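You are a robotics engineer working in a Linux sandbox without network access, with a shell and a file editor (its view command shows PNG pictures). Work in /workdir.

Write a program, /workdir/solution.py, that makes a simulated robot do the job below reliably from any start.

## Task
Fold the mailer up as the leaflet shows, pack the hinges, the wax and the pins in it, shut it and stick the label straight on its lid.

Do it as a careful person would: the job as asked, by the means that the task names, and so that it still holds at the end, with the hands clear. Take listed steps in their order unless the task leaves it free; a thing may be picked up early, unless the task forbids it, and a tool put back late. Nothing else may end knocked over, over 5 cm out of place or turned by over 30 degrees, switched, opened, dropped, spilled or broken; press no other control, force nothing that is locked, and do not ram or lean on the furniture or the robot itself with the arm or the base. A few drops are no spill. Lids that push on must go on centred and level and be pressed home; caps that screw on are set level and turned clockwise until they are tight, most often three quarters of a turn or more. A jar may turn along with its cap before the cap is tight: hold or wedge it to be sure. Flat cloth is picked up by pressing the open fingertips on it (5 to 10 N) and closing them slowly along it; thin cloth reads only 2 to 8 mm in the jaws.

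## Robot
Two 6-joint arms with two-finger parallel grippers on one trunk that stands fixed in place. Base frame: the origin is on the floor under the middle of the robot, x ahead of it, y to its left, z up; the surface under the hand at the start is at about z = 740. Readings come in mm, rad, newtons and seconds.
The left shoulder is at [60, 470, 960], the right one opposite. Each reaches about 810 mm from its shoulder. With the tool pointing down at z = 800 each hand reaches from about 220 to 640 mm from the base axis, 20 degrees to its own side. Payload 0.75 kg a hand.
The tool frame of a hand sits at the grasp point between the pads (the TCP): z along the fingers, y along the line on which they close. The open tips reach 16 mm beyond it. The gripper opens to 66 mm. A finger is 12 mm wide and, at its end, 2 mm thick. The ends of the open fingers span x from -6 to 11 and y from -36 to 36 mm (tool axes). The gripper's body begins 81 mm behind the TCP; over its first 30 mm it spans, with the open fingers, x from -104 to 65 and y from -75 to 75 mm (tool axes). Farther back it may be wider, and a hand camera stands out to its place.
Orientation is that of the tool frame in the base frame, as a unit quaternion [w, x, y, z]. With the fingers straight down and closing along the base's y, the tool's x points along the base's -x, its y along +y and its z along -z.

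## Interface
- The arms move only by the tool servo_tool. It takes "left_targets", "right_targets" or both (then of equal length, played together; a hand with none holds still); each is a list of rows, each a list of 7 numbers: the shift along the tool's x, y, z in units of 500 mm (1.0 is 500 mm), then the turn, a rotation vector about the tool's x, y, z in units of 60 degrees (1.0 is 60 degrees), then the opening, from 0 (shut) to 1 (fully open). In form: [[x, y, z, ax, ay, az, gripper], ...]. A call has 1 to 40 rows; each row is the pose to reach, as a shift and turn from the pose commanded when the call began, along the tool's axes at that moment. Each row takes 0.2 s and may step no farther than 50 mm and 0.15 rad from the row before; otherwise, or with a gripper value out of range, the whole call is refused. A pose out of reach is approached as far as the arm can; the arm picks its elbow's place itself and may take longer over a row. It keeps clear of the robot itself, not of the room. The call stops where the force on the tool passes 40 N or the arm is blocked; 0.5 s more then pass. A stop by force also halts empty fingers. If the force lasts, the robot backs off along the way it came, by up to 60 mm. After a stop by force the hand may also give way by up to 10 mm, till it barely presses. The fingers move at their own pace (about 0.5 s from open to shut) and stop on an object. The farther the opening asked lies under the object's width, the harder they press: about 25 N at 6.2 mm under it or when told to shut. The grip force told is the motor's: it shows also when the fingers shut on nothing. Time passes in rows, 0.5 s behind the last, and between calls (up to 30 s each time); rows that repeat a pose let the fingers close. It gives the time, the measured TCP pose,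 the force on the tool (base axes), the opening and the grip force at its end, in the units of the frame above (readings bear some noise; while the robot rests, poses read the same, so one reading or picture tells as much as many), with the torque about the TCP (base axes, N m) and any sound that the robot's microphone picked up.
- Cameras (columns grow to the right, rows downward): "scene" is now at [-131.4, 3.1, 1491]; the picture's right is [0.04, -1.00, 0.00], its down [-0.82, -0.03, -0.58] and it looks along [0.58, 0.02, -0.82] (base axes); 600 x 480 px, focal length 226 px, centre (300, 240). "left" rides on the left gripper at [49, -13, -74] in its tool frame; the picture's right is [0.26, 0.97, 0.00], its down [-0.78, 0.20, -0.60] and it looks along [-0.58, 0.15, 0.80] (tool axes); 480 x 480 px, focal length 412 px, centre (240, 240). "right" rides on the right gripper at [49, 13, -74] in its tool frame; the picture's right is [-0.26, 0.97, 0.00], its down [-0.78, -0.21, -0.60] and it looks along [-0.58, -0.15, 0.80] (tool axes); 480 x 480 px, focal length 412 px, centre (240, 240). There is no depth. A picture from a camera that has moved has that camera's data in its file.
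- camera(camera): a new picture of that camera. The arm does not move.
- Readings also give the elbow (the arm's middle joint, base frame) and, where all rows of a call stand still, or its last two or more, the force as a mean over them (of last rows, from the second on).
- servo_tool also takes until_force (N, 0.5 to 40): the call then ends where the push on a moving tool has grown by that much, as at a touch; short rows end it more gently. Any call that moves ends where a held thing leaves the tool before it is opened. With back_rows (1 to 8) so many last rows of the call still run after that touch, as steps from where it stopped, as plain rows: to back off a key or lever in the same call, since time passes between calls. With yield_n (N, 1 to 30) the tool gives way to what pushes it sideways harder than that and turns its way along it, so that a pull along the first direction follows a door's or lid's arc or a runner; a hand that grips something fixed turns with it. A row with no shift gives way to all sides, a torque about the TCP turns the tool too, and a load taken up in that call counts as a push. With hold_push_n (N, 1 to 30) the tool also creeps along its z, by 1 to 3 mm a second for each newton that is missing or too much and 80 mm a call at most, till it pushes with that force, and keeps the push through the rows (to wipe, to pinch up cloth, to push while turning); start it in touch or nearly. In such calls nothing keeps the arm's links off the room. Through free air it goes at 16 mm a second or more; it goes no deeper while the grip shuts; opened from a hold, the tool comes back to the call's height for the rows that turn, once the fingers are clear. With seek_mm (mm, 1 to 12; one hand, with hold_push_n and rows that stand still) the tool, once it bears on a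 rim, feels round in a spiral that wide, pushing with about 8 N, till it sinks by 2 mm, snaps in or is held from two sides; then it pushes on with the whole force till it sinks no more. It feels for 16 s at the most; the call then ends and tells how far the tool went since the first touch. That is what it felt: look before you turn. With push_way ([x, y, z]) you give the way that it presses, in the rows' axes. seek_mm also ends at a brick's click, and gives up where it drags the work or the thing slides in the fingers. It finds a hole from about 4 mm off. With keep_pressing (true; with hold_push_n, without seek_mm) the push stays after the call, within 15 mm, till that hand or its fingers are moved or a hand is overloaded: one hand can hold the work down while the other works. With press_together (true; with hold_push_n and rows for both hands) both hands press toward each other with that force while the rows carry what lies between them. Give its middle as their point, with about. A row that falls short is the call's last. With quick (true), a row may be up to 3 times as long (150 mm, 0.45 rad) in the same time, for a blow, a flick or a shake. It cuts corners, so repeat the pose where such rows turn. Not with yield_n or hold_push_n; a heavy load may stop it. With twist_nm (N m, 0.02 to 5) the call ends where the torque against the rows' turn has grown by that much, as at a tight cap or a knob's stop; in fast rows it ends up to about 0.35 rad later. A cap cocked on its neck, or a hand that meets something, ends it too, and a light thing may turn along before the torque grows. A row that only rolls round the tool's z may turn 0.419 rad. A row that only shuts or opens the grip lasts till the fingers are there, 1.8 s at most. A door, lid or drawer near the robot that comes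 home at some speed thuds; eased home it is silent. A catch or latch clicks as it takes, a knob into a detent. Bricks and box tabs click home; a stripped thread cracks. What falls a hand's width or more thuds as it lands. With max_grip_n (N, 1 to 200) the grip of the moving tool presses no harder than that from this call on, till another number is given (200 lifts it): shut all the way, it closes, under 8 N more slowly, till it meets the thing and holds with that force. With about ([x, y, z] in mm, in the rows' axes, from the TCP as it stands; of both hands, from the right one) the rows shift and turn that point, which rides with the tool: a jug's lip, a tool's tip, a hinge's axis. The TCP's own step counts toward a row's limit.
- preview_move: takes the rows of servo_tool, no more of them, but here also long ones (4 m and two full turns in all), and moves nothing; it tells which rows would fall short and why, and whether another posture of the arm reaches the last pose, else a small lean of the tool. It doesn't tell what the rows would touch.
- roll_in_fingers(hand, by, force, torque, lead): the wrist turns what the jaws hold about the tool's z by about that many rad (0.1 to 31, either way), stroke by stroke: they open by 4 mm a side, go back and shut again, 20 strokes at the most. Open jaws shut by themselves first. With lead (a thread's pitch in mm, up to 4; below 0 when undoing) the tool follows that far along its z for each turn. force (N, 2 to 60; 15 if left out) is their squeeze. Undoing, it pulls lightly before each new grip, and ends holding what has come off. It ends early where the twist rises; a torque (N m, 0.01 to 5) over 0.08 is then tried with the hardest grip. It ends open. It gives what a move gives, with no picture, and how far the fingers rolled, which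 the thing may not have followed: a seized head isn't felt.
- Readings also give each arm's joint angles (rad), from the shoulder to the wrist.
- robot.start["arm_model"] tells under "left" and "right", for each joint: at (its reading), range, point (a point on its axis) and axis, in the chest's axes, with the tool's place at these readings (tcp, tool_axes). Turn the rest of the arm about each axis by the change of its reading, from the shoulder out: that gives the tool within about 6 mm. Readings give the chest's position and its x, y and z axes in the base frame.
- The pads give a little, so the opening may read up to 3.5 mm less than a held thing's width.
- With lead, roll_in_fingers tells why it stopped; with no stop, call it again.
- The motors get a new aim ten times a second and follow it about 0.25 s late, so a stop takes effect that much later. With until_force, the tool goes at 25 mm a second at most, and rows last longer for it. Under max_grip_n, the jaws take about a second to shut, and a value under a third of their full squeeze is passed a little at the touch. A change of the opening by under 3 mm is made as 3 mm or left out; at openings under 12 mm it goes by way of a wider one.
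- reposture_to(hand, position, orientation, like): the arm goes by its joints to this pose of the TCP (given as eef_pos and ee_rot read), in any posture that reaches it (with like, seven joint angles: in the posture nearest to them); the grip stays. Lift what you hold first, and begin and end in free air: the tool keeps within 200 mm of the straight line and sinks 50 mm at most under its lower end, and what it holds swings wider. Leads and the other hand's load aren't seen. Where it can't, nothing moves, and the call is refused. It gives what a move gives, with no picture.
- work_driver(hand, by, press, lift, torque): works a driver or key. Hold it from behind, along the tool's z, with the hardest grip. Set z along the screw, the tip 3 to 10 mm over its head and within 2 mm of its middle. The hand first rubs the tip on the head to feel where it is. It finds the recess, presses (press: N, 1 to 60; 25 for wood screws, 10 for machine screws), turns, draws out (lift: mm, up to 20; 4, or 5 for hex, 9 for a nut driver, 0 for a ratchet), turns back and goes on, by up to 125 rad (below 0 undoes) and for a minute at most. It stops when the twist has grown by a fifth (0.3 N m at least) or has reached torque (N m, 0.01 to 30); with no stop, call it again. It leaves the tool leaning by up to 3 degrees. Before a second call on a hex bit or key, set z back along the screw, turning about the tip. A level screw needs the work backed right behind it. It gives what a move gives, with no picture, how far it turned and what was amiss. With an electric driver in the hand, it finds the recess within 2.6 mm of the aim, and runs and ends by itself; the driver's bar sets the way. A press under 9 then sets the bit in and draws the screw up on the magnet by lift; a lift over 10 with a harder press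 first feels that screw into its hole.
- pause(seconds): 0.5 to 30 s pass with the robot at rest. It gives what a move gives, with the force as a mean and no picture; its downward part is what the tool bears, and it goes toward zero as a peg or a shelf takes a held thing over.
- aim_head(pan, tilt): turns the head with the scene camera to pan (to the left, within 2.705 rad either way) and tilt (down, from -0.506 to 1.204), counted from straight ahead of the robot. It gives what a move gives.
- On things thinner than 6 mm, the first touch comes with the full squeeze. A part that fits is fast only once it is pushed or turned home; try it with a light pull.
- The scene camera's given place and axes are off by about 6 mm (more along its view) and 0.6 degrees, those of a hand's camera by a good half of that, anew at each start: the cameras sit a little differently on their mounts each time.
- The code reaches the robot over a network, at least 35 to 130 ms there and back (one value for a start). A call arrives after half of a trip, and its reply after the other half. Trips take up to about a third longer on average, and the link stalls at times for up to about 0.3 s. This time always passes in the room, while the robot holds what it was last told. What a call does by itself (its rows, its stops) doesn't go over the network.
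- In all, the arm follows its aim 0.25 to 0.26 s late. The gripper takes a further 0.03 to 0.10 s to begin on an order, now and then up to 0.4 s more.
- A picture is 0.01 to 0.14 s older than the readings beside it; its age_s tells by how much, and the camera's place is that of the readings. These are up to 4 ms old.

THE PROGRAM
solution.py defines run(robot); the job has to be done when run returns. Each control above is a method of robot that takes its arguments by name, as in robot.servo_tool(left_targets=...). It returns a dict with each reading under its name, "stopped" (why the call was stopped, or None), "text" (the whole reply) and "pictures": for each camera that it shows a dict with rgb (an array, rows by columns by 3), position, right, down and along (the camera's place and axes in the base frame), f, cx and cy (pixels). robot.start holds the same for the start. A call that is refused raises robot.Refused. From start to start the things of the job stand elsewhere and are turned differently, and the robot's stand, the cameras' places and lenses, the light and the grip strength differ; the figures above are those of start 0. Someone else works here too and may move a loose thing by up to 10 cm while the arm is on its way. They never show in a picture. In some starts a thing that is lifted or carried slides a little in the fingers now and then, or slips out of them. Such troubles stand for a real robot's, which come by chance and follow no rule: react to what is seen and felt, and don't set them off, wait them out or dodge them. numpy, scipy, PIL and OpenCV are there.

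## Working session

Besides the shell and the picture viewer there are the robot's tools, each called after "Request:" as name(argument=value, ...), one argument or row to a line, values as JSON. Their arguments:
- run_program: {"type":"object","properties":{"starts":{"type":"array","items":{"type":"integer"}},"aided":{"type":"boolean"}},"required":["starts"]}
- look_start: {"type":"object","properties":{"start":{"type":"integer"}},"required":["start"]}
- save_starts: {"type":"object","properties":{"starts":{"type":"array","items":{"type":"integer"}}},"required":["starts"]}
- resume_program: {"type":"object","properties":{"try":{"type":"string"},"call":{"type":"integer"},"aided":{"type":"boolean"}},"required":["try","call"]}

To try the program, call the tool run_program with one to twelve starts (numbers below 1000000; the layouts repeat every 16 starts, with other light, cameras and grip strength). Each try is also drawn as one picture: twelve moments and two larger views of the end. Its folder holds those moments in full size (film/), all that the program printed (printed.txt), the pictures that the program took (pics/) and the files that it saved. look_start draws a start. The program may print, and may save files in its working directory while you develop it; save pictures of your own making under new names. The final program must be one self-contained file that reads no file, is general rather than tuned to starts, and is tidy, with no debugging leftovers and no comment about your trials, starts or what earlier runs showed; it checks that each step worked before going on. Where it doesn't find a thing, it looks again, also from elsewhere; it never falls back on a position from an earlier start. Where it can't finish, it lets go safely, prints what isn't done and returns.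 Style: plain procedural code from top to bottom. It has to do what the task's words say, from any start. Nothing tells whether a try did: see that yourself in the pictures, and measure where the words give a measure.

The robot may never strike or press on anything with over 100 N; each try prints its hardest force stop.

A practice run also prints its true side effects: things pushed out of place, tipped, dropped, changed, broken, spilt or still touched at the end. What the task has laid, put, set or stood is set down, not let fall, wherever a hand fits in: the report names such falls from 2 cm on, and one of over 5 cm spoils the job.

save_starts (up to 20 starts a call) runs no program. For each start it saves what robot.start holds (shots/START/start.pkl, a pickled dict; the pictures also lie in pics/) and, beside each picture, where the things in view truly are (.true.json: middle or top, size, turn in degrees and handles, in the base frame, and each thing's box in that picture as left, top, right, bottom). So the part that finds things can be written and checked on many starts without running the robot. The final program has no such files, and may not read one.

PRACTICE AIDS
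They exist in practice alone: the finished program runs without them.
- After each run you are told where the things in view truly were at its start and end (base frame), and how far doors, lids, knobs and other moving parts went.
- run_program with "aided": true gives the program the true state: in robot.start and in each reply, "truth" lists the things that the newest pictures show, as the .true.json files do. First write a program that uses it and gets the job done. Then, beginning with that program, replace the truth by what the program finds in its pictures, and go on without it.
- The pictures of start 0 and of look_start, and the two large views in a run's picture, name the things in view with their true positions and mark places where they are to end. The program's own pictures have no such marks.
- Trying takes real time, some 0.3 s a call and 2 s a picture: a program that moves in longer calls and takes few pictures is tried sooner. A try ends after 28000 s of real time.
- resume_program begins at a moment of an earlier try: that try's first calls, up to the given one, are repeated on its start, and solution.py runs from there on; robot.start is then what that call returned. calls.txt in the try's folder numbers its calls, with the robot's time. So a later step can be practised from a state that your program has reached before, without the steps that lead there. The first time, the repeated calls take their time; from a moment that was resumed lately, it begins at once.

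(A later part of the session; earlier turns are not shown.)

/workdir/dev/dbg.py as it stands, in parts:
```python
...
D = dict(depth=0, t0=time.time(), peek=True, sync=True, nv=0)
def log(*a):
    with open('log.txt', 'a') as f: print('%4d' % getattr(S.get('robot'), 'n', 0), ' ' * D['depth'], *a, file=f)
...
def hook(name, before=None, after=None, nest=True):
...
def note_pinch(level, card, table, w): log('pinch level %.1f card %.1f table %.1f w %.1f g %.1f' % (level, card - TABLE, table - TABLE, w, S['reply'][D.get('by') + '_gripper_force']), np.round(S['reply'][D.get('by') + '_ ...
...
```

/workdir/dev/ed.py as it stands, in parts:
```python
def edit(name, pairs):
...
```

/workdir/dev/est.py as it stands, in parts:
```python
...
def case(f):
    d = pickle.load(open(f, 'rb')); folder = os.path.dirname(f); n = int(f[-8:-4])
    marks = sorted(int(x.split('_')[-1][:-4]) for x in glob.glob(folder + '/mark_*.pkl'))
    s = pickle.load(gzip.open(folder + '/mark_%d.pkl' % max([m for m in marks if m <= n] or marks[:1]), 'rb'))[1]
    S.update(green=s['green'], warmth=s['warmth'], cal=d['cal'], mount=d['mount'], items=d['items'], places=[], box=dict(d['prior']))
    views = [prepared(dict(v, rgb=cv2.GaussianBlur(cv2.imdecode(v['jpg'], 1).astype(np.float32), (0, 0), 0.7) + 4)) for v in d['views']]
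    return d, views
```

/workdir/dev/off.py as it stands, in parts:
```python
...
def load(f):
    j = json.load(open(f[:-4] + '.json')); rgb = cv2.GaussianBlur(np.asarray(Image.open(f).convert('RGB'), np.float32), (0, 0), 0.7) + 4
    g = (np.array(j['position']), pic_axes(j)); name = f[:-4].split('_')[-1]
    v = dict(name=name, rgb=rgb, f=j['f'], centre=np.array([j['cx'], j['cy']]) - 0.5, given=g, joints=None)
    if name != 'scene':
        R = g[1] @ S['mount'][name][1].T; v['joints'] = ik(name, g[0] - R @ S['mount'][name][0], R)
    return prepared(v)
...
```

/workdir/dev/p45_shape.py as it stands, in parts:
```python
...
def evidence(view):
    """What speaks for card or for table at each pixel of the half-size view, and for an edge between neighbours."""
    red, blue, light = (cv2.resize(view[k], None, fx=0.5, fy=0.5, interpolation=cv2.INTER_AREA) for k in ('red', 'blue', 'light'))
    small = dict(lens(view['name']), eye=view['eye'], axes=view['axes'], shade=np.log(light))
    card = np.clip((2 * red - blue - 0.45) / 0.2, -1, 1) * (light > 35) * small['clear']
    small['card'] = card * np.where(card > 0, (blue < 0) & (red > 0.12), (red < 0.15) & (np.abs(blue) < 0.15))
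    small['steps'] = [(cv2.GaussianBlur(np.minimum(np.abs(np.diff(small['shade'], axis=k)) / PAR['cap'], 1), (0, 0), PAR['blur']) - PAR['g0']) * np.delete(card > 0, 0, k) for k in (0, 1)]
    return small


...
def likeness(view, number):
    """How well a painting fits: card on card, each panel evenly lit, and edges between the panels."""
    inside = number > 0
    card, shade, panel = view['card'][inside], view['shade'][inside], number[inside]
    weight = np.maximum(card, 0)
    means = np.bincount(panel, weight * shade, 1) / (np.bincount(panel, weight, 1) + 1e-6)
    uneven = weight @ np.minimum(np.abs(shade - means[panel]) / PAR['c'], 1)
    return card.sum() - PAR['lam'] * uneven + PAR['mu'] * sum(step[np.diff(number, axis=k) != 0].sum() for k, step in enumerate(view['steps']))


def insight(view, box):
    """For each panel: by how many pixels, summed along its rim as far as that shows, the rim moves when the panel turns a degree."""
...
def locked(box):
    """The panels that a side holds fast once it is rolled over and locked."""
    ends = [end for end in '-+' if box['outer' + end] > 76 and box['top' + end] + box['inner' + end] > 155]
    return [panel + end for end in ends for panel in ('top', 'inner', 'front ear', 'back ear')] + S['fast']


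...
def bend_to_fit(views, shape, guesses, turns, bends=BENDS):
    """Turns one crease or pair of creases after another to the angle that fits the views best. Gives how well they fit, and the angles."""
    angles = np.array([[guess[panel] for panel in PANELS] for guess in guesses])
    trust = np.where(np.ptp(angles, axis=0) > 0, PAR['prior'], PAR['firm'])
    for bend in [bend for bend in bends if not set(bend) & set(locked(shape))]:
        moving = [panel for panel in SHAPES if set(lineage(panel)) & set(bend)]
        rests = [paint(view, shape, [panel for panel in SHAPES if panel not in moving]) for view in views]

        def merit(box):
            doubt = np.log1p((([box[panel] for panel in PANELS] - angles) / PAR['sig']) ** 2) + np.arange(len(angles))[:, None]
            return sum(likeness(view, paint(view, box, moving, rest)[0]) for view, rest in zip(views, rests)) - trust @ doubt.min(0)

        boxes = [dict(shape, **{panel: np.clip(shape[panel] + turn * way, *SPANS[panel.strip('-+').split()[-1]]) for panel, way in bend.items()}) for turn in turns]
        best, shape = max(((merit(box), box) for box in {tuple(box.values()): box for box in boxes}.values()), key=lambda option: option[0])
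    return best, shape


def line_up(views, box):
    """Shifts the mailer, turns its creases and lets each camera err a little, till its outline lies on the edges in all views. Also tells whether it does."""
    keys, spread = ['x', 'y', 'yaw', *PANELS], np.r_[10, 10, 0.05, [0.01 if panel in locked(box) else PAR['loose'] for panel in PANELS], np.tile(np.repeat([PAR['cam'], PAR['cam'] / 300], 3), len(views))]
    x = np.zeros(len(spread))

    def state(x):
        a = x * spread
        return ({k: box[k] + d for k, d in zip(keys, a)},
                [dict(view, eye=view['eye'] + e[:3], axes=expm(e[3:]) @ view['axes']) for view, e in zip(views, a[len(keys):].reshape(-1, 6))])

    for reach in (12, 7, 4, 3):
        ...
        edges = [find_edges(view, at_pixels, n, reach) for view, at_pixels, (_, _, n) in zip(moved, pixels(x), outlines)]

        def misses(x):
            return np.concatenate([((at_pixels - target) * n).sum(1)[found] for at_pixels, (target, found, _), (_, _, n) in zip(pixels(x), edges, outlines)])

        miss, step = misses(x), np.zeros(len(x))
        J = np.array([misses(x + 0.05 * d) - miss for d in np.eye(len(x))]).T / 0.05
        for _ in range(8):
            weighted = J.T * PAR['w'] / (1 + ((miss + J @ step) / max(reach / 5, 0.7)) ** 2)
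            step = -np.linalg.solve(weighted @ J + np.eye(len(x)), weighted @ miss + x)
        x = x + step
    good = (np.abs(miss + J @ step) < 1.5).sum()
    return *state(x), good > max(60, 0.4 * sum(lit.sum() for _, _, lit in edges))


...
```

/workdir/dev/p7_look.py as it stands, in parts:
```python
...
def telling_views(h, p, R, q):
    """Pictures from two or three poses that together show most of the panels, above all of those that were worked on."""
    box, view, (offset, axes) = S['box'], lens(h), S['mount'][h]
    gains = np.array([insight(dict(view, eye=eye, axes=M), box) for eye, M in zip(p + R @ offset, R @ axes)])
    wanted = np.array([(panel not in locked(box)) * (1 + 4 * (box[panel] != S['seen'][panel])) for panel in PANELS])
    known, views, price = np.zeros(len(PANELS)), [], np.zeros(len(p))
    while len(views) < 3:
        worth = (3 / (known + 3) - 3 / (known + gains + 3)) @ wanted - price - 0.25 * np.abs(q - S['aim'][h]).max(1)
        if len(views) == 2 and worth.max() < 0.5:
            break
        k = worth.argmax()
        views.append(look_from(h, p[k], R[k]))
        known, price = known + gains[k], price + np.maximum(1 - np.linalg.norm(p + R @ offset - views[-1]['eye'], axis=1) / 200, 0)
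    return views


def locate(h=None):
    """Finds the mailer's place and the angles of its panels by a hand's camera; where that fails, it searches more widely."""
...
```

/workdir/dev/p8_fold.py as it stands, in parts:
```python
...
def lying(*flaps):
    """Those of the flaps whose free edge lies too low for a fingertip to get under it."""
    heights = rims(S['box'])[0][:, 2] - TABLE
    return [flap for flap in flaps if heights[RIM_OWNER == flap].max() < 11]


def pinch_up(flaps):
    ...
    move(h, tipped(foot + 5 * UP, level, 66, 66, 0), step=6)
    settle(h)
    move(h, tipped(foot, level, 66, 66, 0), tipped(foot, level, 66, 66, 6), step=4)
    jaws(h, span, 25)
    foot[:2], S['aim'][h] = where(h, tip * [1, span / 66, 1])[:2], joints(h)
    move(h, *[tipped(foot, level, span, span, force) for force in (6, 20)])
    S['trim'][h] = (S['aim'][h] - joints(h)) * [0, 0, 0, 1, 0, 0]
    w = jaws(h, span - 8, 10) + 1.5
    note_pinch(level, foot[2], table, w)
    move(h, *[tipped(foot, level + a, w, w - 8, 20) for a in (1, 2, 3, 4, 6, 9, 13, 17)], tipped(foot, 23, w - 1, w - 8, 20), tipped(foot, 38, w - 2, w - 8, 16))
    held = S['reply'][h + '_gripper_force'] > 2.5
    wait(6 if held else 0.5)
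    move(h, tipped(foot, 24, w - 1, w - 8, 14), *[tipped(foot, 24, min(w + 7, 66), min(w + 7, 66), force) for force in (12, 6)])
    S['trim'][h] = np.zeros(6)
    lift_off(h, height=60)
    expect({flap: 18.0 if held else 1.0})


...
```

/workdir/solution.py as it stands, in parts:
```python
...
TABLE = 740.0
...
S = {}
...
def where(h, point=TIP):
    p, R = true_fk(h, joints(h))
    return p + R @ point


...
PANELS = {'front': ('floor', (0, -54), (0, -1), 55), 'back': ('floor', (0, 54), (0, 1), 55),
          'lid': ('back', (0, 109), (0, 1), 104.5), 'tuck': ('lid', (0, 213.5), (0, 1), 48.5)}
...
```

```bash
cd /workdir; cat dev/est.py dev/ev.py dev/sim.py; ls dev/p[0-9]*_*.py; echo $LANG $LC_ALL
```

```text
import os; os.environ['OMP_NUM_THREADS'] = os.environ['OPENBLAS_NUM_THREADS'] = '1'
import sys, glob, pickle, gzip, time
src = ''.join(open(f).read() for f in sorted(glob.glob('/workdir/dev/p[0-9]*_*.py'), key=lambda f: f.split('/')[-1].replace('_', '0 ')))
PAR = dict(cap=0.12, blur=0.7, g0=0.25, c=0.25, lam=0.4, mu=3.0, sig=8, prior=15, firm=40, loose=4, cam=1.5, w=0.25)
exec(src); exec(open('/workdir/dev/off.py').read().replace("exec(open('/workdir/solution.py').read())", ''))
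cv2.setNumThreads(1); np.set_printoptions(precision=1, suppress=True, linewidth=200)
begin(Fake(0))
SHORT = lambda k: k.replace('front ', 'f').replace('back ', 'b').replace('outer', 'o').replace('inner', 'i').replace('top', 't').replace('wing', 'w').replace('ear', 'e')
def case(f):
    d = pickle.load(open(f, 'rb')); folder = os.path.dirname(f); n = int(f[-8:-4])
    marks = sorted(int(x.split('_')[-1][:-4]) for x in glob.glob(folder + '/mark_*.pkl'))
    s = pickle.load(gzip.open(folder + '/mark_%d.pkl' % max([m for m in marks if m <= n] or marks[:1]), 'rb'))[1]
    S.update(green=s['green'], warmth=s['warmth'], cal=d['cal'], mount=d['mount'], items=d['items'], places=[], box=dict(d['prior']))
    views = [prepared(dict(v, rgb=cv2.GaussianBlur(cv2.imdecode(v['jpg'], 1).astype(np.float32), (0, 0), 0.7) + 4)) for v in d['views']]
    return d, views
exec(open('/workdir/dev/est.py').read())
from multiprocessing import Pool
def chain(folder):
    out, last_true, last = [], None, None
    fs = sorted(glob.glob(folder + '/views_*.pkl'))
    for i, f in enumerate(fs):
        S['fast'] = []; d, views = case(f); prior = dict(d['prior']); changed = [k for k in PANELS if last_true and abs(prior[k] - last_true[k]) > 1e-6]
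        if last: prior.update({k: last[k] for k in PANELS if k not in changed})
        guesses = [prior] + [dict(prior, **{k: last[k] for k in changed})]
        t = time.time()
        if changed or i % SKIP == 0:
            S['fast'] = ['front', 'back', 'outer-', 'outer+'] * (len(locked(dict(prior, **(last or {})))) >= 8)
            guesses = [dict(g, **{k: 90. for k in S['fast']}) for g in guesses]
            if 'lid' in changed and prior['lid'] == 86: guesses[1:1] = [dict(guesses[0], lid=51., tuck=54.), dict(guesses[0], lid=28., tuck=58.)]
            good = make_out(views, guesses); box = S['box']
            if not good: print('UNSEEN', f)
            out.append(dict(f=f, box=box, true=d['true'], got=d['got'], fresh=[k for k, g in zip(PANELS, sum(insight(evidence(v), d['got']) for v in views)) if k in d['fresh'] and g > 1.5 and k not in locked(d['got']) or k[:5] == 'outer' and k in d['fresh']], changed=changed, prior=prior, t=time.time() - t))
            box = {k: box[k] if k in out[-1]['fresh'] or k not in PANELS or k in locked(box) else d['got'][k] for k in box}
        else: box = prior
        last, last_true = box, d['got']
    return out
SKIP = 5
for a in sys.argv[2:]: k, v = a.split('='); PAR[k] = float(v)
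if __name__ == '__main__':
    folders = sum((glob.glob('/workdir/runs/' + p) for p in sys.argv[1].split(',')), [])
    res = sum(Pool(2).map(chain, folders, 1), []); pickle.dump(res, open('/workdir/dev/ev.pkl', 'wb'))
    E = {}
    for r in res:
        for k in r['fresh']:
            if max(abs(r['true'][k]), abs(r['box'][k])) > 2: E.setdefault(k.strip('+-').split()[-1], []).append(r['box'][k] - r['true'][k])
        bad = ['%s%s %.0f/%.0f(%.0f)' % ('*' * (k in r['changed']), SHORT(k), r['box'][k], r['true'][k], r['prior'][k]) for k in r['fresh'] if abs(r['box'][k] - r['true'][k]) > (25 if k[:3] in ('top', 'inn') and r['true']['outer' + k[-1]] > 20 else 8)]
        if bad and os.environ.get('V'): print(r['f'][14:].replace('start', '').replace('/views', '')[:-4], *bad)
    print(len(res), 't %.1f' % np.mean([r['t'] for r in res]), *['%s %.1f/%.1f/%.1f' % (k, np.median(e), *np.percentile(np.abs(e), (50, 90))) for k, e in E.items()])
    P = np.array([[r['box'][k] - r['got'][k] for k in ('x', 'y', 'yaw')] for r in res]); P[:, 2] = np.degrees(wrap(P[:, 2])); print('pose', np.percentile(np.abs(P), (50, 90, 100), axis=0).tolist().__repr__()[:0], np.percentile(np.abs(P), (50, 90, 100), axis=0).round(1).tolist())
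import sys, time, pickle, json, glob
src = ''.join(open(f).read() for f in sorted(glob.glob('/workdir/dev/p[0-9]*_*.py'), key=lambda f: f.split('/')[-1].replace('_', '0 ') ))
off = open('/workdir/dev/off.py').read().replace("exec(open('/workdir/solution.py').read())", '')
exec(src); exec(off)
np.set_printoptions(precision=0, suppress=True)
real_map, real_look = map_things, look
for n in map(int, sys.argv[1:] or range(16)):
    t0 = time.time(); map_things, look = real_map, real_look
    fake_heights(n); T = S['T']; H = S['heights']
    S['heights'] = H * ((H > 40) | (MAP_Y > 470)); S['bulk'] = np.maximum(S['heights'], cv2.dilate(S['heights'] * (S['heights'] > 40), disk(5)))
    out = []; S['trained'] = ['left']
    def nop(*a, **k): return True
    for f in 'park look map_things locate move travel settle wait press_on lift_off stroke follow together find_item peel_label lay_label back_out'.split(): globals()[f] = nop
    S['reply'] = dict(S['reply'], left_gripper_force=9, right_gripper_force=9)
    def jaws(*a): S['clicks'] += 2; return 0
    if 'rc' not in globals(): rc, rp = choose, plan_slide
    def choose(job):
        r = rc(job); out.append('%s%s%.0f' % (sys._getframe(1 + (sys._getframe(1).f_code.co_name == 'take_up')).f_code.co_name.replace('fold_', '')[:3], r[0][0].upper(), 10 * job_strain(job, here())[0])); return r
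    def plan_slide(path, f):
        r = rp(path, f); n = len(next(iter(r[2].values()))); out.append('%s%s(%.0f,%.0f,%.0f)' % (r[1][0], '>' if n == len(path) else '~', *(path[n - 1] * [1, 1, 57.3]))); return r
    try:
        nv = len(blank_views('right')[0]); out.append('v%d/%d' % (len(blank_views('left')[0]), nv))
        if nv < 100: bring([middle_job()], [[pinch_ways('tuck')], back_job()]); out.append('v%d' % len(blank_views('right')[0]))
        S['trained'].append('right'); S['label'] = np.r_[T['label']['centre'][:2], np.radians(T['label']['yaw'])]; S['label_grips'] = label_grips()
        fold_back(0); S['box'].update({'tuck': 20., 'back ear-': -18., 'back ear+': -18.}); fold_front(0); lift_flaps('inner-', 'inner+')
        work('ear', lambda: under(65, 'back ear-', 'front ear-', 'back ear+', 'front ear+'), fold_ear, 10)
        work('roll', unrolled, roll_side, 7)
        bring([pack_job()], [wing_job('-'), wing_job('+'), tuck_job(), shut_job(), label_job()]); out.append('pack')
        work('wing', lambda: under(79, 'wing-', 'wing+'), fold_wing, 6)
        fold_tuck(0); tuck_in(0); press_lid(); out.append('lab%.0f' % (10 * job_strain(label_job(), here())[0])); choose([rub_ways(), lid_holds()])
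    except Failed as e: out.append('FAILED %s' % e)
    print(n, '%.0fs' % (time.time() - t0), sum('(' in o for o in out), ' '.join(out), flush=True)
dev/p1_kin.py
dev/p2_move.py
dev/p3_model.py
dev/p45_shape.py
dev/p4_see.py
dev/p5_plan.py
dev/p6_jobs.py
dev/p7_look.py
dev/p8_fold.py
dev/p91_label.py
dev/p99_run.py
dev/p9_pack.py
C.UTF-8
```

```bash
cd /workdir/dev; git mv 2>/dev/null; mv p4_see.py p40_see.py; mv p9_pack.py p90_pack.py
cat > mk.sh <<'E'
cd /workdir/dev; for f in p1_kin p2_move p3_model p40_see p45_shape p5_plan p6_jobs p7_look p8_fold p90_pack p91_label p99_run; do python - $f <<'P'
import sys; print(open(sys.argv[1] + '.py').read().strip('\n') + '\n\n')
P
done | sed -e :a -e '/^\n*$/{$d;N;ba' -e '}' > ../final.py
if [ "$1" = final ]; then cp ../final.py ../solution.py; else cat ../final.py dbg.py ${1:-t1.py} > ../solution.py; fi
E
python - <<'E'
from ed import edit
edit('p45_shape.py', [
("/ PAR['cap'], 1), (0, 0), PAR['blur']) - PAR['g0'])", "/ 0.12, 1), (0, 0), 0.7) - 0.25)"),
("/ PAR['c'], 1)", "/ 0.25, 1)"),
("PAR['lam'] * uneven + PAR['mu'] *", "0.15 * uneven + 4 *"),
("PAR['prior'], PAR['firm'])", "15, 40)"),
("/ PAR['sig']) ** 2) + np.arange(len(angles))[:, None]", "/ 8) ** 2) + 3 * (np.arange(len(angles))[:, None] > 0)"),
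("else PAR['loose'] for", "else 4 for"),
("np.repeat([PAR['cam'], PAR['cam'] / 300], 3)", "np.repeat([1.5, 0.005], 3)"),
("J.T * PAR['w'] /", "0.25 * J.T /"),
])
edit('p7_look.py', [
(("    gains = np.array([insight(dict(view", "    while len(views) < 3"),
"""    gains = np.array([np.r_[insight(camera, box), insight(camera, dict(box, **S['seen']))] for camera in (dict(view, eye=eye, axes=M) for eye, M in zip(p + R @ offset, R @ axes))])
    changed = np.array([box[panel] != S['seen'][panel] for panel in PANELS])
    wanted = np.r_[[panel not in locked(box) for panel in PANELS] + 4 * changed, 2 * changed]
    known, views, price = 0 * wanted, [], np.zeros(len(p))
"""),
("above all of those that were worked on.", "above all of those that were worked on, as they should be and as they were."),
])
edit('p8_fold.py', [("    note_pinch(level, foot[2], table, w)\n", ""), (".max() < 11]", ".max() < 9.5]")])
E
grep -n "PAR" p*_*.py; sed -n '/def telling_views/,/^def locate/p' p7_look.py; cat ed.py
cat >> dbg.py <<'E'
def _pj(r, h, w, *a):
    if D.get('in_pinch') and a == (10,): log('pinch w %.1f g %.1f' % (r, S['reply'][h + '_gripper_force']), np.round(S['reply'][h + '_force']), 'z %.1f' % (where(h)[2] - TABLE))
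hook('jaws', after=_pj, nest=False)
hook('pinch_up', lambda *a: D.update(in_pinch=True), lambda *a: D.update(in_pinch=False), nest=False)
E
sh mk.sh; cd ..; python -c "import solution"; tail -5 final.py
```

```text
def telling_views(h, p, R, q):
    """Pictures from two or three poses that together show most of the panels, above all of those that were worked on, as they should be and as they were."""
    box, view, (offset, axes) = S['box'], lens(h), S['mount'][h]
    gains = np.array([np.r_[insight(camera, box), insight(camera, dict(box, **S['seen']))] for camera in (dict(view, eye=eye, axes=M) for eye, M in zip(p + R @ offset, R @ axes))])
    changed = np.array([box[panel] != S['seen'][panel] for panel in PANELS])
    wanted = np.r_[[panel not in locked(box) for panel in PANELS] + 4 * changed, 2 * changed]
    known, views, price = 0 * wanted, [], np.zeros(len(p))
    while len(views) < 3:
        worth = (3 / (known + 3) - 3 / (known + gains + 3)) @ wanted - price - 0.25 * np.abs(q - S['aim'][h]).max(1)
        if len(views) == 2 and worth.max() < 0.5:
            break
        k = worth.argmax()
        views.append(look_from(h, p[k], R[k]))
        known, price = known + gains[k], price + np.maximum(1 - np.linalg.norm(p + R @ offset - views[-1]['eye'], axis=1) / 200, 0)
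    return views


def locate(h=None):
def edit(name, pairs):
    s = open('/workdir/dev/' + name).read()
    for a, b in pairs:
        if isinstance(a, tuple):
            i = s.index(a[0]); j = s.index(a[1], i) if a[1] else len(s); s = s[:i] + b + s[j:]
        else:
            assert a in s, (name, a); s = s.replace(a, b)
    open('/workdir/dev/' + name, 'w').write(s)
        stick_label()
        print('Done: the mailer is folded, packed, shut and labelled.')
    except (Failed, Bumped, robot.Refused) as reason:
        print('Not done, from this step on:', reason)
    back_out()
```

```bash
cd /workdir; cat > dev/k1.py <<'E'
exec(open('/workdir/dev/est.py').read())
fs = sorted(glob.glob('/workdir/runs/114_start36*/views_*.pkl'))
for f in fs[::6]:
    d, views = case(f); S['trained'] = ['left', 'right']; S['box'] = dict(d['got']); S['seen'] = {k: d['prior'][k] for k in PANELS}
    n = int(f[-8:-4]); folder = os.path.dirname(f); marks = sorted(int(x.split('_')[-1][:-4]) for x in glob.glob(folder + '/mark_*.pkl'))
    S.update({k: v.astype(np.float32 if k in ('heights', 'bulk') else np.uint8) for k, v in pickle.load(gzip.open(folder + '/mark_%d.pkl' % max([m for m in marks if m <= n]), 'rb'))[2].items()})
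    it = iter(views * 9); got = []
    def look_from(h, p, R): got.append((h[0], p.round().tolist())); return next(it)
    def park(h): pass
    t = time.time(); locate(); print(n, '%.1f' % (time.time() - t), got)
E
python dev/k1.py
```

```text
194 4.8 [('l', [258.0, 30.0, 915.0]), ('l', [414.0, 131.0, 975.0]), ('l', [350.0, 163.0, 961.0])]
321 5.0 [('l', [346.0, 159.0, 975.0]), ('l', [293.0, 179.0, 915.0]), ('l', [372.0, 24.0, 952.0])]
458 4.9 [('l', [335.0, -17.0, 976.0]), ('l', [335.0, -17.0, 976.0]), ('l', [294.0, 66.0, 1021.0])]
618 4.6 [('l', [404.0, -20.0, 964.0]), ('l', [451.0, 119.0, 953.0]), ('l', [365.0, -11.0, 957.0])]
872 3.3 [('l', [208.0, 64.0, 999.0]), ('l', [149.0, 80.0, 1047.0]), ('l', [182.0, 156.0, 1036.0])]
1057 3.2 [('l', [356.0, 74.0, 1025.0]), ('l', [226.0, 168.0, 970.0]), ('l', [170.0, 136.0, 1044.0])]
1329 2.9 [('r', [244.0, 48.0, 928.0]), ('r', [403.0, -87.0, 948.0]), ('r', [403.0, -87.0, 948.0])]
```

Request:
run_program(
  starts=[32,33,34,35,36,37,38,39,40,41,42,43],
  aided=true,
)

```text
start 32: the program crashed; ended at 420 s after 171 calls; force stops 0; side effects: none; picture: runs/116_start32/film.png
truly, at the start (base frame, mm): mailer middle [345.0, 48.0, 741.0], turned -8.0 degrees; hinges middle [341.0, 455.0, 753.0], turned 104.0 degrees; mailer inside top [345.0, 52.0, 743.0], turned -8.0 degrees; wax middle [566.0, 404.0, 750.0], turned 119.0 degrees; pins middle [239.0, 336.0, 752.0], turned 27.0 degrees; label middle [502.0, -200.0, 815.0], turned -127.0 degrees; mailer front wall middle [333.0, -33.0, 741.0], turned to 0.0 degrees (shut 90.0, open 0.0); mailer left front ear middle [216.0, -14.0, 741.0], turned to -0.0 degrees (shut 90.0, open 0.0); mailer left outer wall middle [220.0, 66.0, 741.0],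 turned to -0.0 degrees (shut 90.0, open 0.0); mailer back wall middle [357.0, 128.0, 741.0], turned to -0.0 degrees (shut 90.0, open 0.0); mailer left back ear middle [239.0, 144.0, 741.0], turned to 0.0 degrees (shut 90.0, open 0.0); mailer right front ear middle [450.0, -49.0, 741.0], turned to -0.0 degrees (shut 90.0, open 0.0); mailer right outer wall middle [469.0, 29.0, 741.0], turned to -0.0 degrees (shut 90.0, open 0.0); mailer tuck flap middle [380.0, 283.0, 741.0], turned to -0.0 degrees (shut 90.0, open 0.0); mailer right wall top middle [500.0, 25.0, 741.0], turned to 0.0 degrees (shut 90.0, open 0.0); mailer right back ear middle [474.0, 109.0, 741.0], turned to 0.0 degrees (shut 90.0, open 0.0)
truly, at the end (base frame, mm): mailer middle [345.0, 48.0, 741.0], turned -8.0 degrees; hinges middle [394.0, 621.0, 753.0], turned 180.0 degrees; mailer inside top [345.0, 52.0, 743.0], turned -8.0 degrees; wax middle [518.0, 627.0, 750.0], turned 0.0 degrees; pins middle [393.0, 524.0, 752.0], turned 135.0 degrees; label middle [502.0, -200.0, 815.0], turned -127.0 degrees; mailer tuck flap middle [380.0, 283.0, 741.0], turned to -0.0 degrees (shut 90.0, open 0.0); mailer left lid wing middle [263.0, 224.0, 741.0], turned to 0.0 degrees (shut 90.0, open 0.0)
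truly, parts that move: mailer front wall turns from 90 (shut) to 0 (open) degrees: 0 at the start, 0 to 0 on the way, 0 at the end; mailer left front ear turns from 90 (shut) to 0 (open) degrees: -0 at the start, -0 to -0 on the way, -0 at the end; mailer left outer wall turns from 90 (shut) to 0 (open) degrees: -0 at the start, -0 to -0 on the way, -0 at the end; mailer back wall turns from 90 (shut) to 0 (open) degrees: -0 at the start, -0 to -0 on the way, -0 at the end; mailer left back ear turns from 90 (shut) to 0 (open) degrees: 0 at the start, 0 to 0 on the way, 0 at the end; mailer right front ear turns from 90 (shut) to 0 (open) degrees: -0 at the start, -0 to -0 on the way, -0 at the end; mailer right outer wall turns from 90 (shut) to 0 (open) degrees: -0 at the start, -0 to -0 on the way, -0 at the end; mailer tuck flap turns from 90 (shut) to 0 (open) degrees: -0 at the start, -0 to -0 on the way, -0 at the end
^^^^^^^^^^^^^^^^^^
  File "solution.py", line 2141, in run
    work('the back wall does not stand', lambda: under(70, 'back'), fold_back)
    ~~~~^^^^^^^^^^^^^^^^^^^^^^^^^^^^^^^^^^^^^^^^^^^^^^^^^^^^^^^^^^^^^^^^^^^^^^
  File "solution.py", line 2308, in work
    return _work(what, left, action, min(tries, len(left()) + D.get('spare', 9)), needed)
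  File "solution.py", line 1486, in work
    action(parts)
    ~~~~~~^^^^^^^
  File "solution.py", line 2242, in g
    try: r = f(*a, **k)
             ~^^^^^^^^^
  File "solution.py", line 1589, in fold_back
    lift_flaps('tuck')
    ~~~~~~~~~~^^^^^^^^
  File "solution.py", line 2322, in g
    try: return f(*a, **k)
                ~^^^^^^^^^
  File "solution.py", line 1546, in lift_flaps
    work('a flap would not lift off the table', lambda: lying(*flaps), pinch_up, 3 + 2 * len(flaps))
    ~~~~^^^^^^^^^^^^^^^^^^^^^^^^^^^^^^^^^^^^^^^^^^^^^^^^^^^^^^^^^^^^^^^^^^^^^^^^^^^^^^^^^^^^^^^^^^^^
  File "solution.py", line 2308, in work
    return _work(what, left, action, min(tries, len(left()) + D.get('spare', 9)), needed)
  File "solution.py", line 1486, in work
    action(parts)
    ~~~~~~^^^^^^^
  File "solution.py", line 2242, in g
    try: r = f(*a, **k)
             ~^^^^^^^^^
  File "solution.py", line 2242, in g
    try: r = f(*a, **k)
             ~^^^^^^^^^
  File "solution.py", line 1506, in pinch_up
    flap = flaps[bring([[pinch_ways(flap)] for flap in flaps], {'tuck': [back_job()], 'front': [front_job()]}.get(flaps[0], [ear_job('back ear' + end) for end in '-+']))]
                 ~~~~~^^^^^^^^^^^^^^^^^^^^^^^^^^^^^^^^^^^^^^^^^^^^^^^^^^^^^^^^^^^^^^^^^^^^^^^^^^^^^^^^^^^^^^^^^^^^^^^^^^^^^^^^^^^^^^^^^^^^^^^^^^^^^^^^^^^^^^^^^^^^^^^^^^^
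  File "solution.py", line 2322, in g
    try: return f(*a, **k)
                ~^^^^^^^^^
  File "solution.py", line 1472, in bring
    path = route(jobs, later, also)
  File "solution.py", line 2242, in g
    try: r = f(*a, **k)
             ~^^^^^^^^^
  File "solution.py", line 953, in route
    for kind, _, strains in slide_holds(GRID[toll < 100]):
                            ~~~~~~~~~~~^^^^^^^^^^^^^^^^^^
  File "solution.py", line 1233, in slide_holds
    pins = [(u * sign, v) for sign in (-1, 1) for u, v in [(122, -28), (118, 78), (108, 172)] + [(118, -78)] * (box['front'] < 6)]
                                                                                                ~~~~~~~~~~~~~^~~~~~~~~~~~~~~~~~~~
TypeError: can't multiply sequence by non-int of type 'numpy.bool'

start 33: the program crashed; ended at 211 s after 80 calls; force stops 0; side effects: none; picture: runs/116_start33/film.png
truly, at the start (base frame, mm): mailer middle [317.0, 170.0, 741.0], turned -66.0 degrees; hinges middle [385.0, 534.0, 753.0], turned 21.0 degrees; mailer inside top [320.0, 172.0, 743.0], turned -66.0 degrees; wax middle [565.0, 501.0, 750.0], turned 4.0 degrees; pins middle [365.0, 408.0, 752.0], turned 164.0 degrees; label middle [471.0, -256.0, 815.0], turned -88.0 degrees; mailer right front ear middle [291.0, 29.0, 741.0], turned to -0.0 degrees (shut 90.0, open 0.0); mailer right outer wall middle [367.0, 55.0, 741.0], turned to -0.0 degrees (shut 90.0, open 0.0); mailer right wall top middle [380.0, 26.0, 741.0], turned to 0.0 degrees (shut 90.0, open 0.0); mailer right inner wall middle [392.0, -1.0, 741.0], turned to 0.0 degrees (shut 90.0, open 0.0); mailer front wall middle [242.0, 138.0, 741.0], turned to 0.0 degrees (shut 90.0, open 0.0); mailer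 right back ear middle [438.0, 94.0, 741.0], turned to 0.0 degrees (shut 90.0, open 0.0); mailer back wall middle [392.0, 203.0, 741.0], turned to -0.0 degrees (shut 90.0, open 0.0); mailer right lid wing middle [508.0, 137.0, 741.0], turned to 0.0 degrees (shut 90.0, open 0.0); mailer left outer wall middle [266.0, 286.0, 741.0], turned to -0.0 degrees (shut 90.0, open 0.0); mailer lid middle [465.0, 235.0, 741.0], turned to -0.0 degrees (shut 90.0, open 0.0)
truly, at the end (base frame, mm): mailer middle [317.0, 170.0, 741.0], turned -66.0 degrees; hinges middle [385.0, 534.0, 753.0], turned 21.0 degrees; mailer inside top [320.0, 172.0, 743.0], turned -66.0 degrees; wax middle [565.0, 501.0, 750.0], turned 4.0 degrees; pins middle [346.0, 623.0, 752.0], turned -179.0 degrees; label middle [471.0, -256.0, 815.0], turned -88.0 degrees; mailer left inner wall middle [242.0, 342.0, 741.0], turned to 0.0 degrees (shut 90.0, open 0.0); mailer left wall top middle [254.0, 314.0, 741.0], turned to 0.0 degrees (shut 90.0, open 0.0); mailer left outer wall middle [266.0, 286.0, 741.0], turned to -0.0 degrees (shut 90.0, open 0.0); mailer left back ear middle [343.0, 311.0, 741.0], turned to 0.0 degrees (shut 90.0, open 0.0); mailer left lid wing middle [423.0, 333.0, 741.0], turned to 0.0 degrees (shut 90.0, open 0.0); mailer left front ear middle [196.0, 247.0, 741.0], turned to -0.0 degrees (shut 90.0, open 0.0)
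truly, parts that move: mailer right front ear turns from 90 (shut) to 0 (open) degrees: -0 at the start, -0 to -0 on the way, -0 at the end; mailer right outer wall turns from 90 (shut) to 0 (open) degrees: -0 at the start, -0 to -0 on the way, -0 at the end; mailer right wall top turns from 90 (shut) to 0 (open) degrees: 0 at the start, 0 to 0 on the way, 0 at the end; mailer right inner wall turns from 90 (shut) to 0 (open) degrees: 0 at the start, 0 to 0 on the way, 0 at the end; mailer front wall turns from 90 (shut) to 0 (open) degrees: 0 at the start, 0 to 0 on the way, 0 at the end; mailer right back ear turns from 90 (shut) to 0 (open) degrees: 0 at the start, 0 to 0 on the way, 0 at the end; mailer back wall turns from 90 (shut) to 0 (open) degrees: -0 at the start, -0 to -0 on the way, -0 at the end; mailer right lid wing turns from 90 (shut) to 0 (open) degrees: 0 at the start, 0 to 0 on the way, 0 at the end
Traceback (most recent call last):
  File "solution.py", line 2290, in run
    try: _run(Counted(robot, 0))
         ~~~~^^^^^^^^^^^^^^^^^^^
  File "solution.py", line 2137, in run
    bring([middle_job()], [[pinch_ways('tuck')], back_job()])
    ~~~~~^^^^^^^^^^^^^^^^^^^^^^^^^^^^^^^^^^^^^^^^^^^^^^^^^^^^
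  File "solution.py", line 2322, in g
    try: return f(*a, **k)
                ~^^^^^^^^^
  File "solution.py", line 1472, in bring
    path = route(jobs, later, also)
  File "solution.py", line 2242, in g
    try: r = f(*a, **k)
             ~^^^^^^^^^
  File "solution.py", line 953, in route
    for kind, _, strains in slide_holds(GRID[toll < 100]):
                            ~~~~~~~~~~~^^^^^^^^^^^^^^^^^^
  File "solution.py", line 1233, in slide_holds
    pins = [(u * sign, v) for sign in (-1, 1) for u, v in [(122, -28), (118, 78), (108, 172)] + [(118, -78)] * (box['front'] < 6)]
                                                                                                ~~~~~~~~~~~~~^~~~~~~~~~~~~~~~~~~~
TypeError: can't multiply sequence by non-int of type 'numpy.bool'

start 34: the program crashed; ended at 258 s after 105 calls; force stops 0; side effects: none; picture: runs/116_start34/film.png
truly, at the start (base frame, mm): mailer middle [393.0, 126.0, 741.0], turned -75.0 degrees; hinges middle [579.0, 581.0, 753.0], turned -132.0 degrees; mailer inside top [397.0, 127.0, 743.0], turned -75.0 degrees; wax middle [558.0, 397.0, 750.0], turned 50.0 degrees; pins middle [452.0, 448.0, 752.0], turned 141.0 degrees; label middle [493.0, -284.0, 815.0], turned -55.0 degrees; mailer right front ear middle [347.0, -9.0, 741.0], turned to -0.0 degrees (shut 90.0, open 0.0); mailer front wall middle [315.0, 105.0, 741.0], turned to 0.0 degrees (shut 90.0, open 0.0); mailer right outer wall middle [426.0, 4.0, 741.0], turned to -0.0 degrees (shut 90.0, open 0.0); mailer right wall top middle [434.0, -25.0, 741.0], turned to 0.0 degrees (shut 90.0, open 0.0); mailer right inner wall middle [442.0, -55.0, 741.0], turned to 0.0 degrees (shut 90.0, open 0.0); mailer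 left front ear middle [285.0, 220.0, 741.0], turned to -0.0 degrees (shut 90.0, open 0.0); mailer right back ear middle [501.0, 33.0, 741.0], turned to 0.0 degrees (shut 90.0, open 0.0); mailer back wall middle [472.0, 147.0, 741.0], turned to -0.0 degrees (shut 90.0, open 0.0); mailer left outer wall middle [360.0, 248.0, 741.0], turned to -0.0 degrees (shut 90.0, open 0.0); mailer left inner wall middle [344.0, 307.0, 741.0], turned to 0.0 degrees (shut 90.0, open 0.0)
truly, at the end (base frame, mm): mailer middle [393.0, 126.0, 741.0], turned -75.0 degrees; hinges middle [579.0, 581.0, 753.0], turned -132.0 degrees; mailer inside top [397.0, 127.0, 743.0], turned -75.0 degrees; wax middle [502.0, 668.0, 750.0], turned 0.0 degrees; pins middle [406.0, 642.0, 752.0], turned 0.0 degrees; label middle [493.0, -284.0, 815.0], turned -55.0 degrees; mailer left inner wall middle [344.0, 307.0, 741.0], turned to 0.0 degrees (shut 90.0, open 0.0); mailer left wall top middle [352.0, 278.0, 741.0], turned to 0.0 degrees (shut 90.0, open 0.0); mailer left outer wall middle [360.0, 248.0, 741.0], turned to -0.0 degrees (shut 90.0, open 0.0); mailer left front ear middle [285.0, 220.0, 741.0], turned to -0.0 degrees (shut 90.0, open 0.0); mailer left back ear middle [440.0, 261.0, 741.0], turned to 0.0 degrees (shut 90.0, open 0.0)
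truly, parts that move: mailer right front ear turns from 90 (shut) to 0 (open) degrees: -0 at the start, -0 to -0 on the way, -0 at the end; mailer front wall turns from 90 (shut) to 0 (open) degrees: 0 at the start, 0 to 0 on the way, 0 at the end; mailer right outer wall turns from 90 (shut) to 0 (open) degrees: -0 at the start, -0 to -0 on the way, -0 at the end; mailer right wall top turns from 90 (shut) to 0 (open) degrees: 0 at the start, 0 to 0 on the way, 0 at the end; mailer right inner wall turns from 90 (shut) to 0 (open) degrees: 0 at the start, 0 to 0 on the way, 0 at the end; mailer left front ear turns from 90 (shut) to 0 (open) degrees: -0 at the start, -0 to -0 on the way, -0 at the end; mailer right back ear turns from 90 (shut) to 0 (open) degrees: 0 at the start, 0 to 0 on the way, 0 at the end; mailer back wall turns from 90 (shut) to 0 (open) degrees: -0 at the start, -0 to -0 on the way, -0 at the end
Traceback (most recent call last):
  File "solution.py", line 2290, in run
    try: _run(Counted(robot, 0))
         ~~~~^^^^^^^^^^^^^^^^^^^
  File "solution.py", line 2137, in run
    bring([middle_job()], [[pinch_ways('tuck')], back_job()])
    ~~~~~^^^^^^^^^^^^^^^^^^^^^^^^^^^^^^^^^^^^^^^^^^^^^^^^^^^^
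  File "solution.py", line 2322, in g
    try: return f(*a, **k)
                ~^^^^^^^^^
  File "solution.py", line 1472, in bring
    path = route(jobs, later, also)
  File "solution.py", line 2242, in g
    try: r = f(*a, **k)
             ~^^^^^^^^^
  File "solution.py", line 953, in route
    for kind, _, strains in slide_holds(GRID[toll < 100]):
                            ~~~~~~~~~~~^^^^^^^^^^^^^^^^^^
  File "solution.py", line 1233, in slide_holds
    pins = [(u * sign, v) for sign in (-1, 1) for u, v in [(122, -28), (118, 78), (108, 172)] + [(118, -78)] * (box['front'] < 6)]
                                                                                                ~~~~~~~~~~~~~^~~~~~~~~~~~~~~~~~~~
TypeError: can't multiply sequence by non-int of type 'numpy.bool'

start 35: the program crashed; ended at 366 s after 149 calls; force stops 0; side effects: none; picture: runs/116_start35/film.png
truly, at the start (base frame, mm): mailer middle [448.0, 137.0, 741.0], turned 110.0 degrees; hinges middle [300.0, 553.0, 753.0], turned 128.0 degrees; mailer inside top [444.0, 136.0, 743.0], turned 110.0 degrees; wax middle [636.0, 245.0, 750.0], turned -154.0 degrees; pins middle [385.0, 406.0, 752.0], turned -34.0 degrees; label middle [379.0, -279.0, 815.0], turned -61.0 degrees; mailer left lid wing middle [332.0, -18.0, 741.0], turned to 0.0 degrees (shut 90.0, open 0.0); mailer left back ear middle [413.0, -1.0, 741.0], turned to 0.0 degrees (shut 90.0, open 0.0); mailer lid middle [296.0, 83.0, 741.0], turned to -0.0 degrees (shut 90.0, open 0.0); mailer back wall middle [371.0, 110.0, 741.0], turned to -0.0 degrees (shut 90.0, open 0.0); mailer left outer wall middle [491.0, 19.0, 741.0], turned to -0.0 degrees (shut 90.0, open 0.0); mailer tuck flap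 middle [224.0, 57.0, 741.0], turned to -0.0 degrees (shut 90.0, open 0.0); mailer left wall top middle [501.0, -10.0, 741.0], turned to 0.0 degrees (shut 90.0, open 0.0); mailer left inner wall middle [511.0, -39.0, 741.0], turned to 0.0 degrees (shut 90.0, open 0.0); mailer right inner wall middle [385.0, 314.0, 741.0], turned to 0.0 degrees (shut 90.0, open 0.0); mailer right wall top middle [395.0, 285.0, 741.0], turned to 0.0 degrees (shut 90.0, open 0.0)
truly, at the end (base frame, mm): mailer middle [448.0, 137.0, 741.0], turned 110.0 degrees; hinges middle [300.0, 553.0, 753.0], turned 128.0 degrees; mailer inside top [444.0, 136.0, 743.0], turned 110.0 degrees; wax middle [502.0, 644.0, 750.0], turned 166.0 degrees; pins middle [393.0, 644.0, 752.0], turned 1.0 degrees; label middle [379.0, -279.0, 815.0], turned -61.0 degrees; mailer right inner wall middle [385.0, 314.0, 741.0], turned to 0.0 degrees (shut 90.0, open 0.0); label feeder middle [421.0, -255.0, 777.0], turned -61.0 degrees; mailer right wall top middle [395.0, 285.0, 741.0], turned to 0.0 degrees (shut 90.0, open 0.0); mailer right back ear middle [333.0, 222.0, 741.0], turned to 0.0 degrees (shut 90.0, open 0.0); mailer right outer wall middle [405.0, 256.0, 741.0], turned to -0.0 degrees (shut 90.0, open 0.0)
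truly, parts that move: mailer left lid wing turns from 90 (shut) to 0 (open) degrees: 0 at the start, 0 to 0 on the way, 0 at the end; mailer left back ear turns from 90 (shut) to 0 (open) degrees: 0 at the start, 0 to 0 on the way, 0 at the end; mailer lid turns from 90 (shut) to 0 (open) degrees: -0 at the start, -0 to -0 on the way, -0 at the end; mailer back wall turns from 90 (shut) to 0 (open) degrees: -0 at the start, -0 to -0 on the way, -0 at the end; mailer left outer wall turns from 90 (shut) to 0 (open) degrees: -0 at the start, -0 to -0 on the way, -0 at the end; mailer tuck flap turns from 90 (shut) to 0 (open) degrees: -0 at the start, -0 to -0 on the way, -0 at the end; mailer left wall top turns from 90 (shut) to 0 (open) degrees: 0 at the start, 0 to 0 on the way, 0 at the end; mailer left inner wall turns from 90 (shut) to 0 (open) degrees: 0 at the start, 0 to 0 on the way, 0 at the end
^^^^^^^^^^^^^^^^^^
  File "solution.py", line 2141, in run
    work('the back wall does not stand', lambda: under(70, 'back'), fold_back)
    ~~~~^^^^^^^^^^^^^^^^^^^^^^^^^^^^^^^^^^^^^^^^^^^^^^^^^^^^^^^^^^^^^^^^^^^^^^
  File "solution.py", line 2308, in work
    return _work(what, left, action, min(tries, len(left()) + D.get('spare', 9)), needed)
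  File "solution.py", line 1486, in work
    action(parts)
    ~~~~~~^^^^^^^
  File "solution.py", line 2242, in g
    try: r = f(*a, **k)
             ~^^^^^^^^^
  File "solution.py", line 1589, in fold_back
    lift_flaps('tuck')
    ~~~~~~~~~~^^^^^^^^
  File "solution.py", line 2322, in g
    try: return f(*a, **k)
                ~^^^^^^^^^
  File "solution.py", line 1546, in lift_flaps
    work('a flap would not lift off the table', lambda: lying(*flaps), pinch_up, 3 + 2 * len(flaps))
    ~~~~^^^^^^^^^^^^^^^^^^^^^^^^^^^^^^^^^^^^^^^^^^^^^^^^^^^^^^^^^^^^^^^^^^^^^^^^^^^^^^^^^^^^^^^^^^^^
  File "solution.py", line 2308, in work
    return _work(what, left, action, min(tries, len(left()) + D.get('spare', 9)), needed)
  File "solution.py", line 1486, in work
    action(parts)
    ~~~~~~^^^^^^^
  File "solution.py", line 2242, in g
    try: r = f(*a, **k)
             ~^^^^^^^^^
  File "solution.py", line 2242, in g
    try: r = f(*a, **k)
             ~^^^^^^^^^
  File "solution.py", line 1506, in pinch_up
    flap = flaps[bring([[pinch_ways(flap)] for flap in flaps], {'tuck': [back_job()], 'front': [front_job()]}.get(flaps[0], [ear_job('back ear' + end) for end in '-+']))]
                 ~~~~~^^^^^^^^^^^^^^^^^^^^^^^^^^^^^^^^^^^^^^^^^^^^^^^^^^^^^^^^^^^^^^^^^^^^^^^^^^^^^^^^^^^^^^^^^^^^^^^^^^^^^^^^^^^^^^^^^^^^^^^^^^^^^^^^^^^^^^^^^^^^^^^^^^^
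  File "solution.py", line 2322, in g
    try: return f(*a, **k)
                ~^^^^^^^^^
  File "solution.py", line 1472, in bring
    path = route(jobs, later, also)
  File "solution.py", line 2242, in g
    try: r = f(*a, **k)
             ~^^^^^^^^^
  File "solution.py", line 953, in route
    for kind, _, strains in slide_holds(GRID[toll < 100]):
                            ~~~~~~~~~~~^^^^^^^^^^^^^^^^^^
  File "solution.py", line 1233, in slide_holds
    pins = [(u * sign, v) for sign in (-1, 1) for u, v in [(122, -28), (118, 78), (108, 172)] + [(118, -78)] * (box['front'] < 6)]
                                                                                                ~~~~~~~~~~~~~^~~~~~~~~~~~~~~~~~~~
TypeError: can't multiply sequence by non-int of type 'numpy.bool'

start 36: the program crashed; ended at 444 s after 188 calls; force stops 0; side effects: none; picture: runs/116_start36/film.png
truly, at the start (base frame, mm): mailer middle [399.0, -9.0, 741.0], turned -4.0 degrees; hinges middle [354.0, 420.0, 753.0], turned -125.0 degrees; mailer inside top [400.0, -5.0, 743.0], turned -4.0 degrees; wax middle [537.0, 419.0, 750.0], turned 21.0 degrees; pins middle [606.0, 245.0, 752.0], turned -73.0 degrees; label middle [392.0, -232.0, 815.0], turned -113.0 degrees; mailer tuck flap middle [416.0, 228.0, 741.0], turned to -0.0 degrees (shut 90.0, open 0.0); mailer left front ear middle [276.0, -81.0, 741.0], turned to -0.0 degrees (shut 90.0, open 0.0); mailer left outer wall middle [274.0, 0.0, 741.0], turned to -0.0 degrees (shut 90.0, open 0.0); mailer left wall top middle [243.0, 2.0, 741.0], turned to 0.0 degrees (shut 90.0, open 0.0); mailer left inner wall middle [213.0, 4.0, 741.0], turned to 0.0 degrees (shut 90.0, open 0.0); mailer front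 wall middle [394.0, -90.0, 741.0], turned to 0.0 degrees (shut 90.0, open 0.0); mailer left back ear middle [287.0, 79.0, 741.0], turned to 0.0 degrees (shut 90.0, open 0.0); mailer lid middle [411.0, 152.0, 741.0], turned to -0.0 degrees (shut 90.0, open 0.0); mailer left lid wing middle [304.0, 160.0, 741.0], turned to 0.0 degrees (shut 90.0, open 0.0); mailer back wall middle [405.0, 73.0, 741.0], turned to -0.0 degrees (shut 90.0, open 0.0)
truly, at the end (base frame, mm): mailer middle [399.0, -9.0, 741.0], turned -4.0 degrees; hinges middle [396.0, 621.0, 753.0], turned 180.0 degrees; mailer inside top [400.0, -5.0, 743.0], turned -4.0 degrees; wax middle [526.0, 627.0, 750.0], turned 0.0 degrees; pins middle [396.0, 526.0, 752.0], turned -179.0 degrees; label middle [392.0, -232.0, 815.0], turned -113.0 degrees; label feeder middle [436.0, -251.0, 777.0], turned -113.0 degrees
truly, parts that move: mailer tuck flap turns from 90 (shut) to 0 (open) degrees: -0 at the start, -0 to -0 on the way, -0 at the end; mailer left front ear turns from 90 (shut) to 0 (open) degrees: -0 at the start, -0 to -0 on the way, -0 at the end; mailer left outer wall turns from 90 (shut) to 0 (open) degrees: -0 at the start, -0 to -0 on the way, -0 at the end; mailer left wall top turns from 90 (shut) to 0 (open) degrees: 0 at the start, 0 to 0 on the way, 0 at the end; mailer left inner wall turns from 90 (shut) to 0 (open) degrees: 0 at the start, 0 to 0 on the way, 0 at the end; mailer front wall turns from 90 (shut) to 0 (open) degrees: 0 at the start, 0 to 0 on the way, 0 at the end; mailer left back ear turns from 90 (shut) to 0 (open) degrees: 0 at the start, 0 to 0 on the way, 0 at the end; mailer lid turns from 90 (shut) to 0 (open) degrees: -0 at the start, -0 to -0 on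 the way, -0 at the end
^^^^^^^^^^^^^^^^^^
  File "solution.py", line 2141, in run
    work('the back wall does not stand', lambda: under(70, 'back'), fold_back)
    ~~~~^^^^^^^^^^^^^^^^^^^^^^^^^^^^^^^^^^^^^^^^^^^^^^^^^^^^^^^^^^^^^^^^^^^^^^
  File "solution.py", line 2308, in work
    return _work(what, left, action, min(tries, len(left()) + D.get('spare', 9)), needed)
  File "solution.py", line 1486, in work
    action(parts)
    ~~~~~~^^^^^^^
  File "solution.py", line 2242, in g
    try: r = f(*a, **k)
             ~^^^^^^^^^
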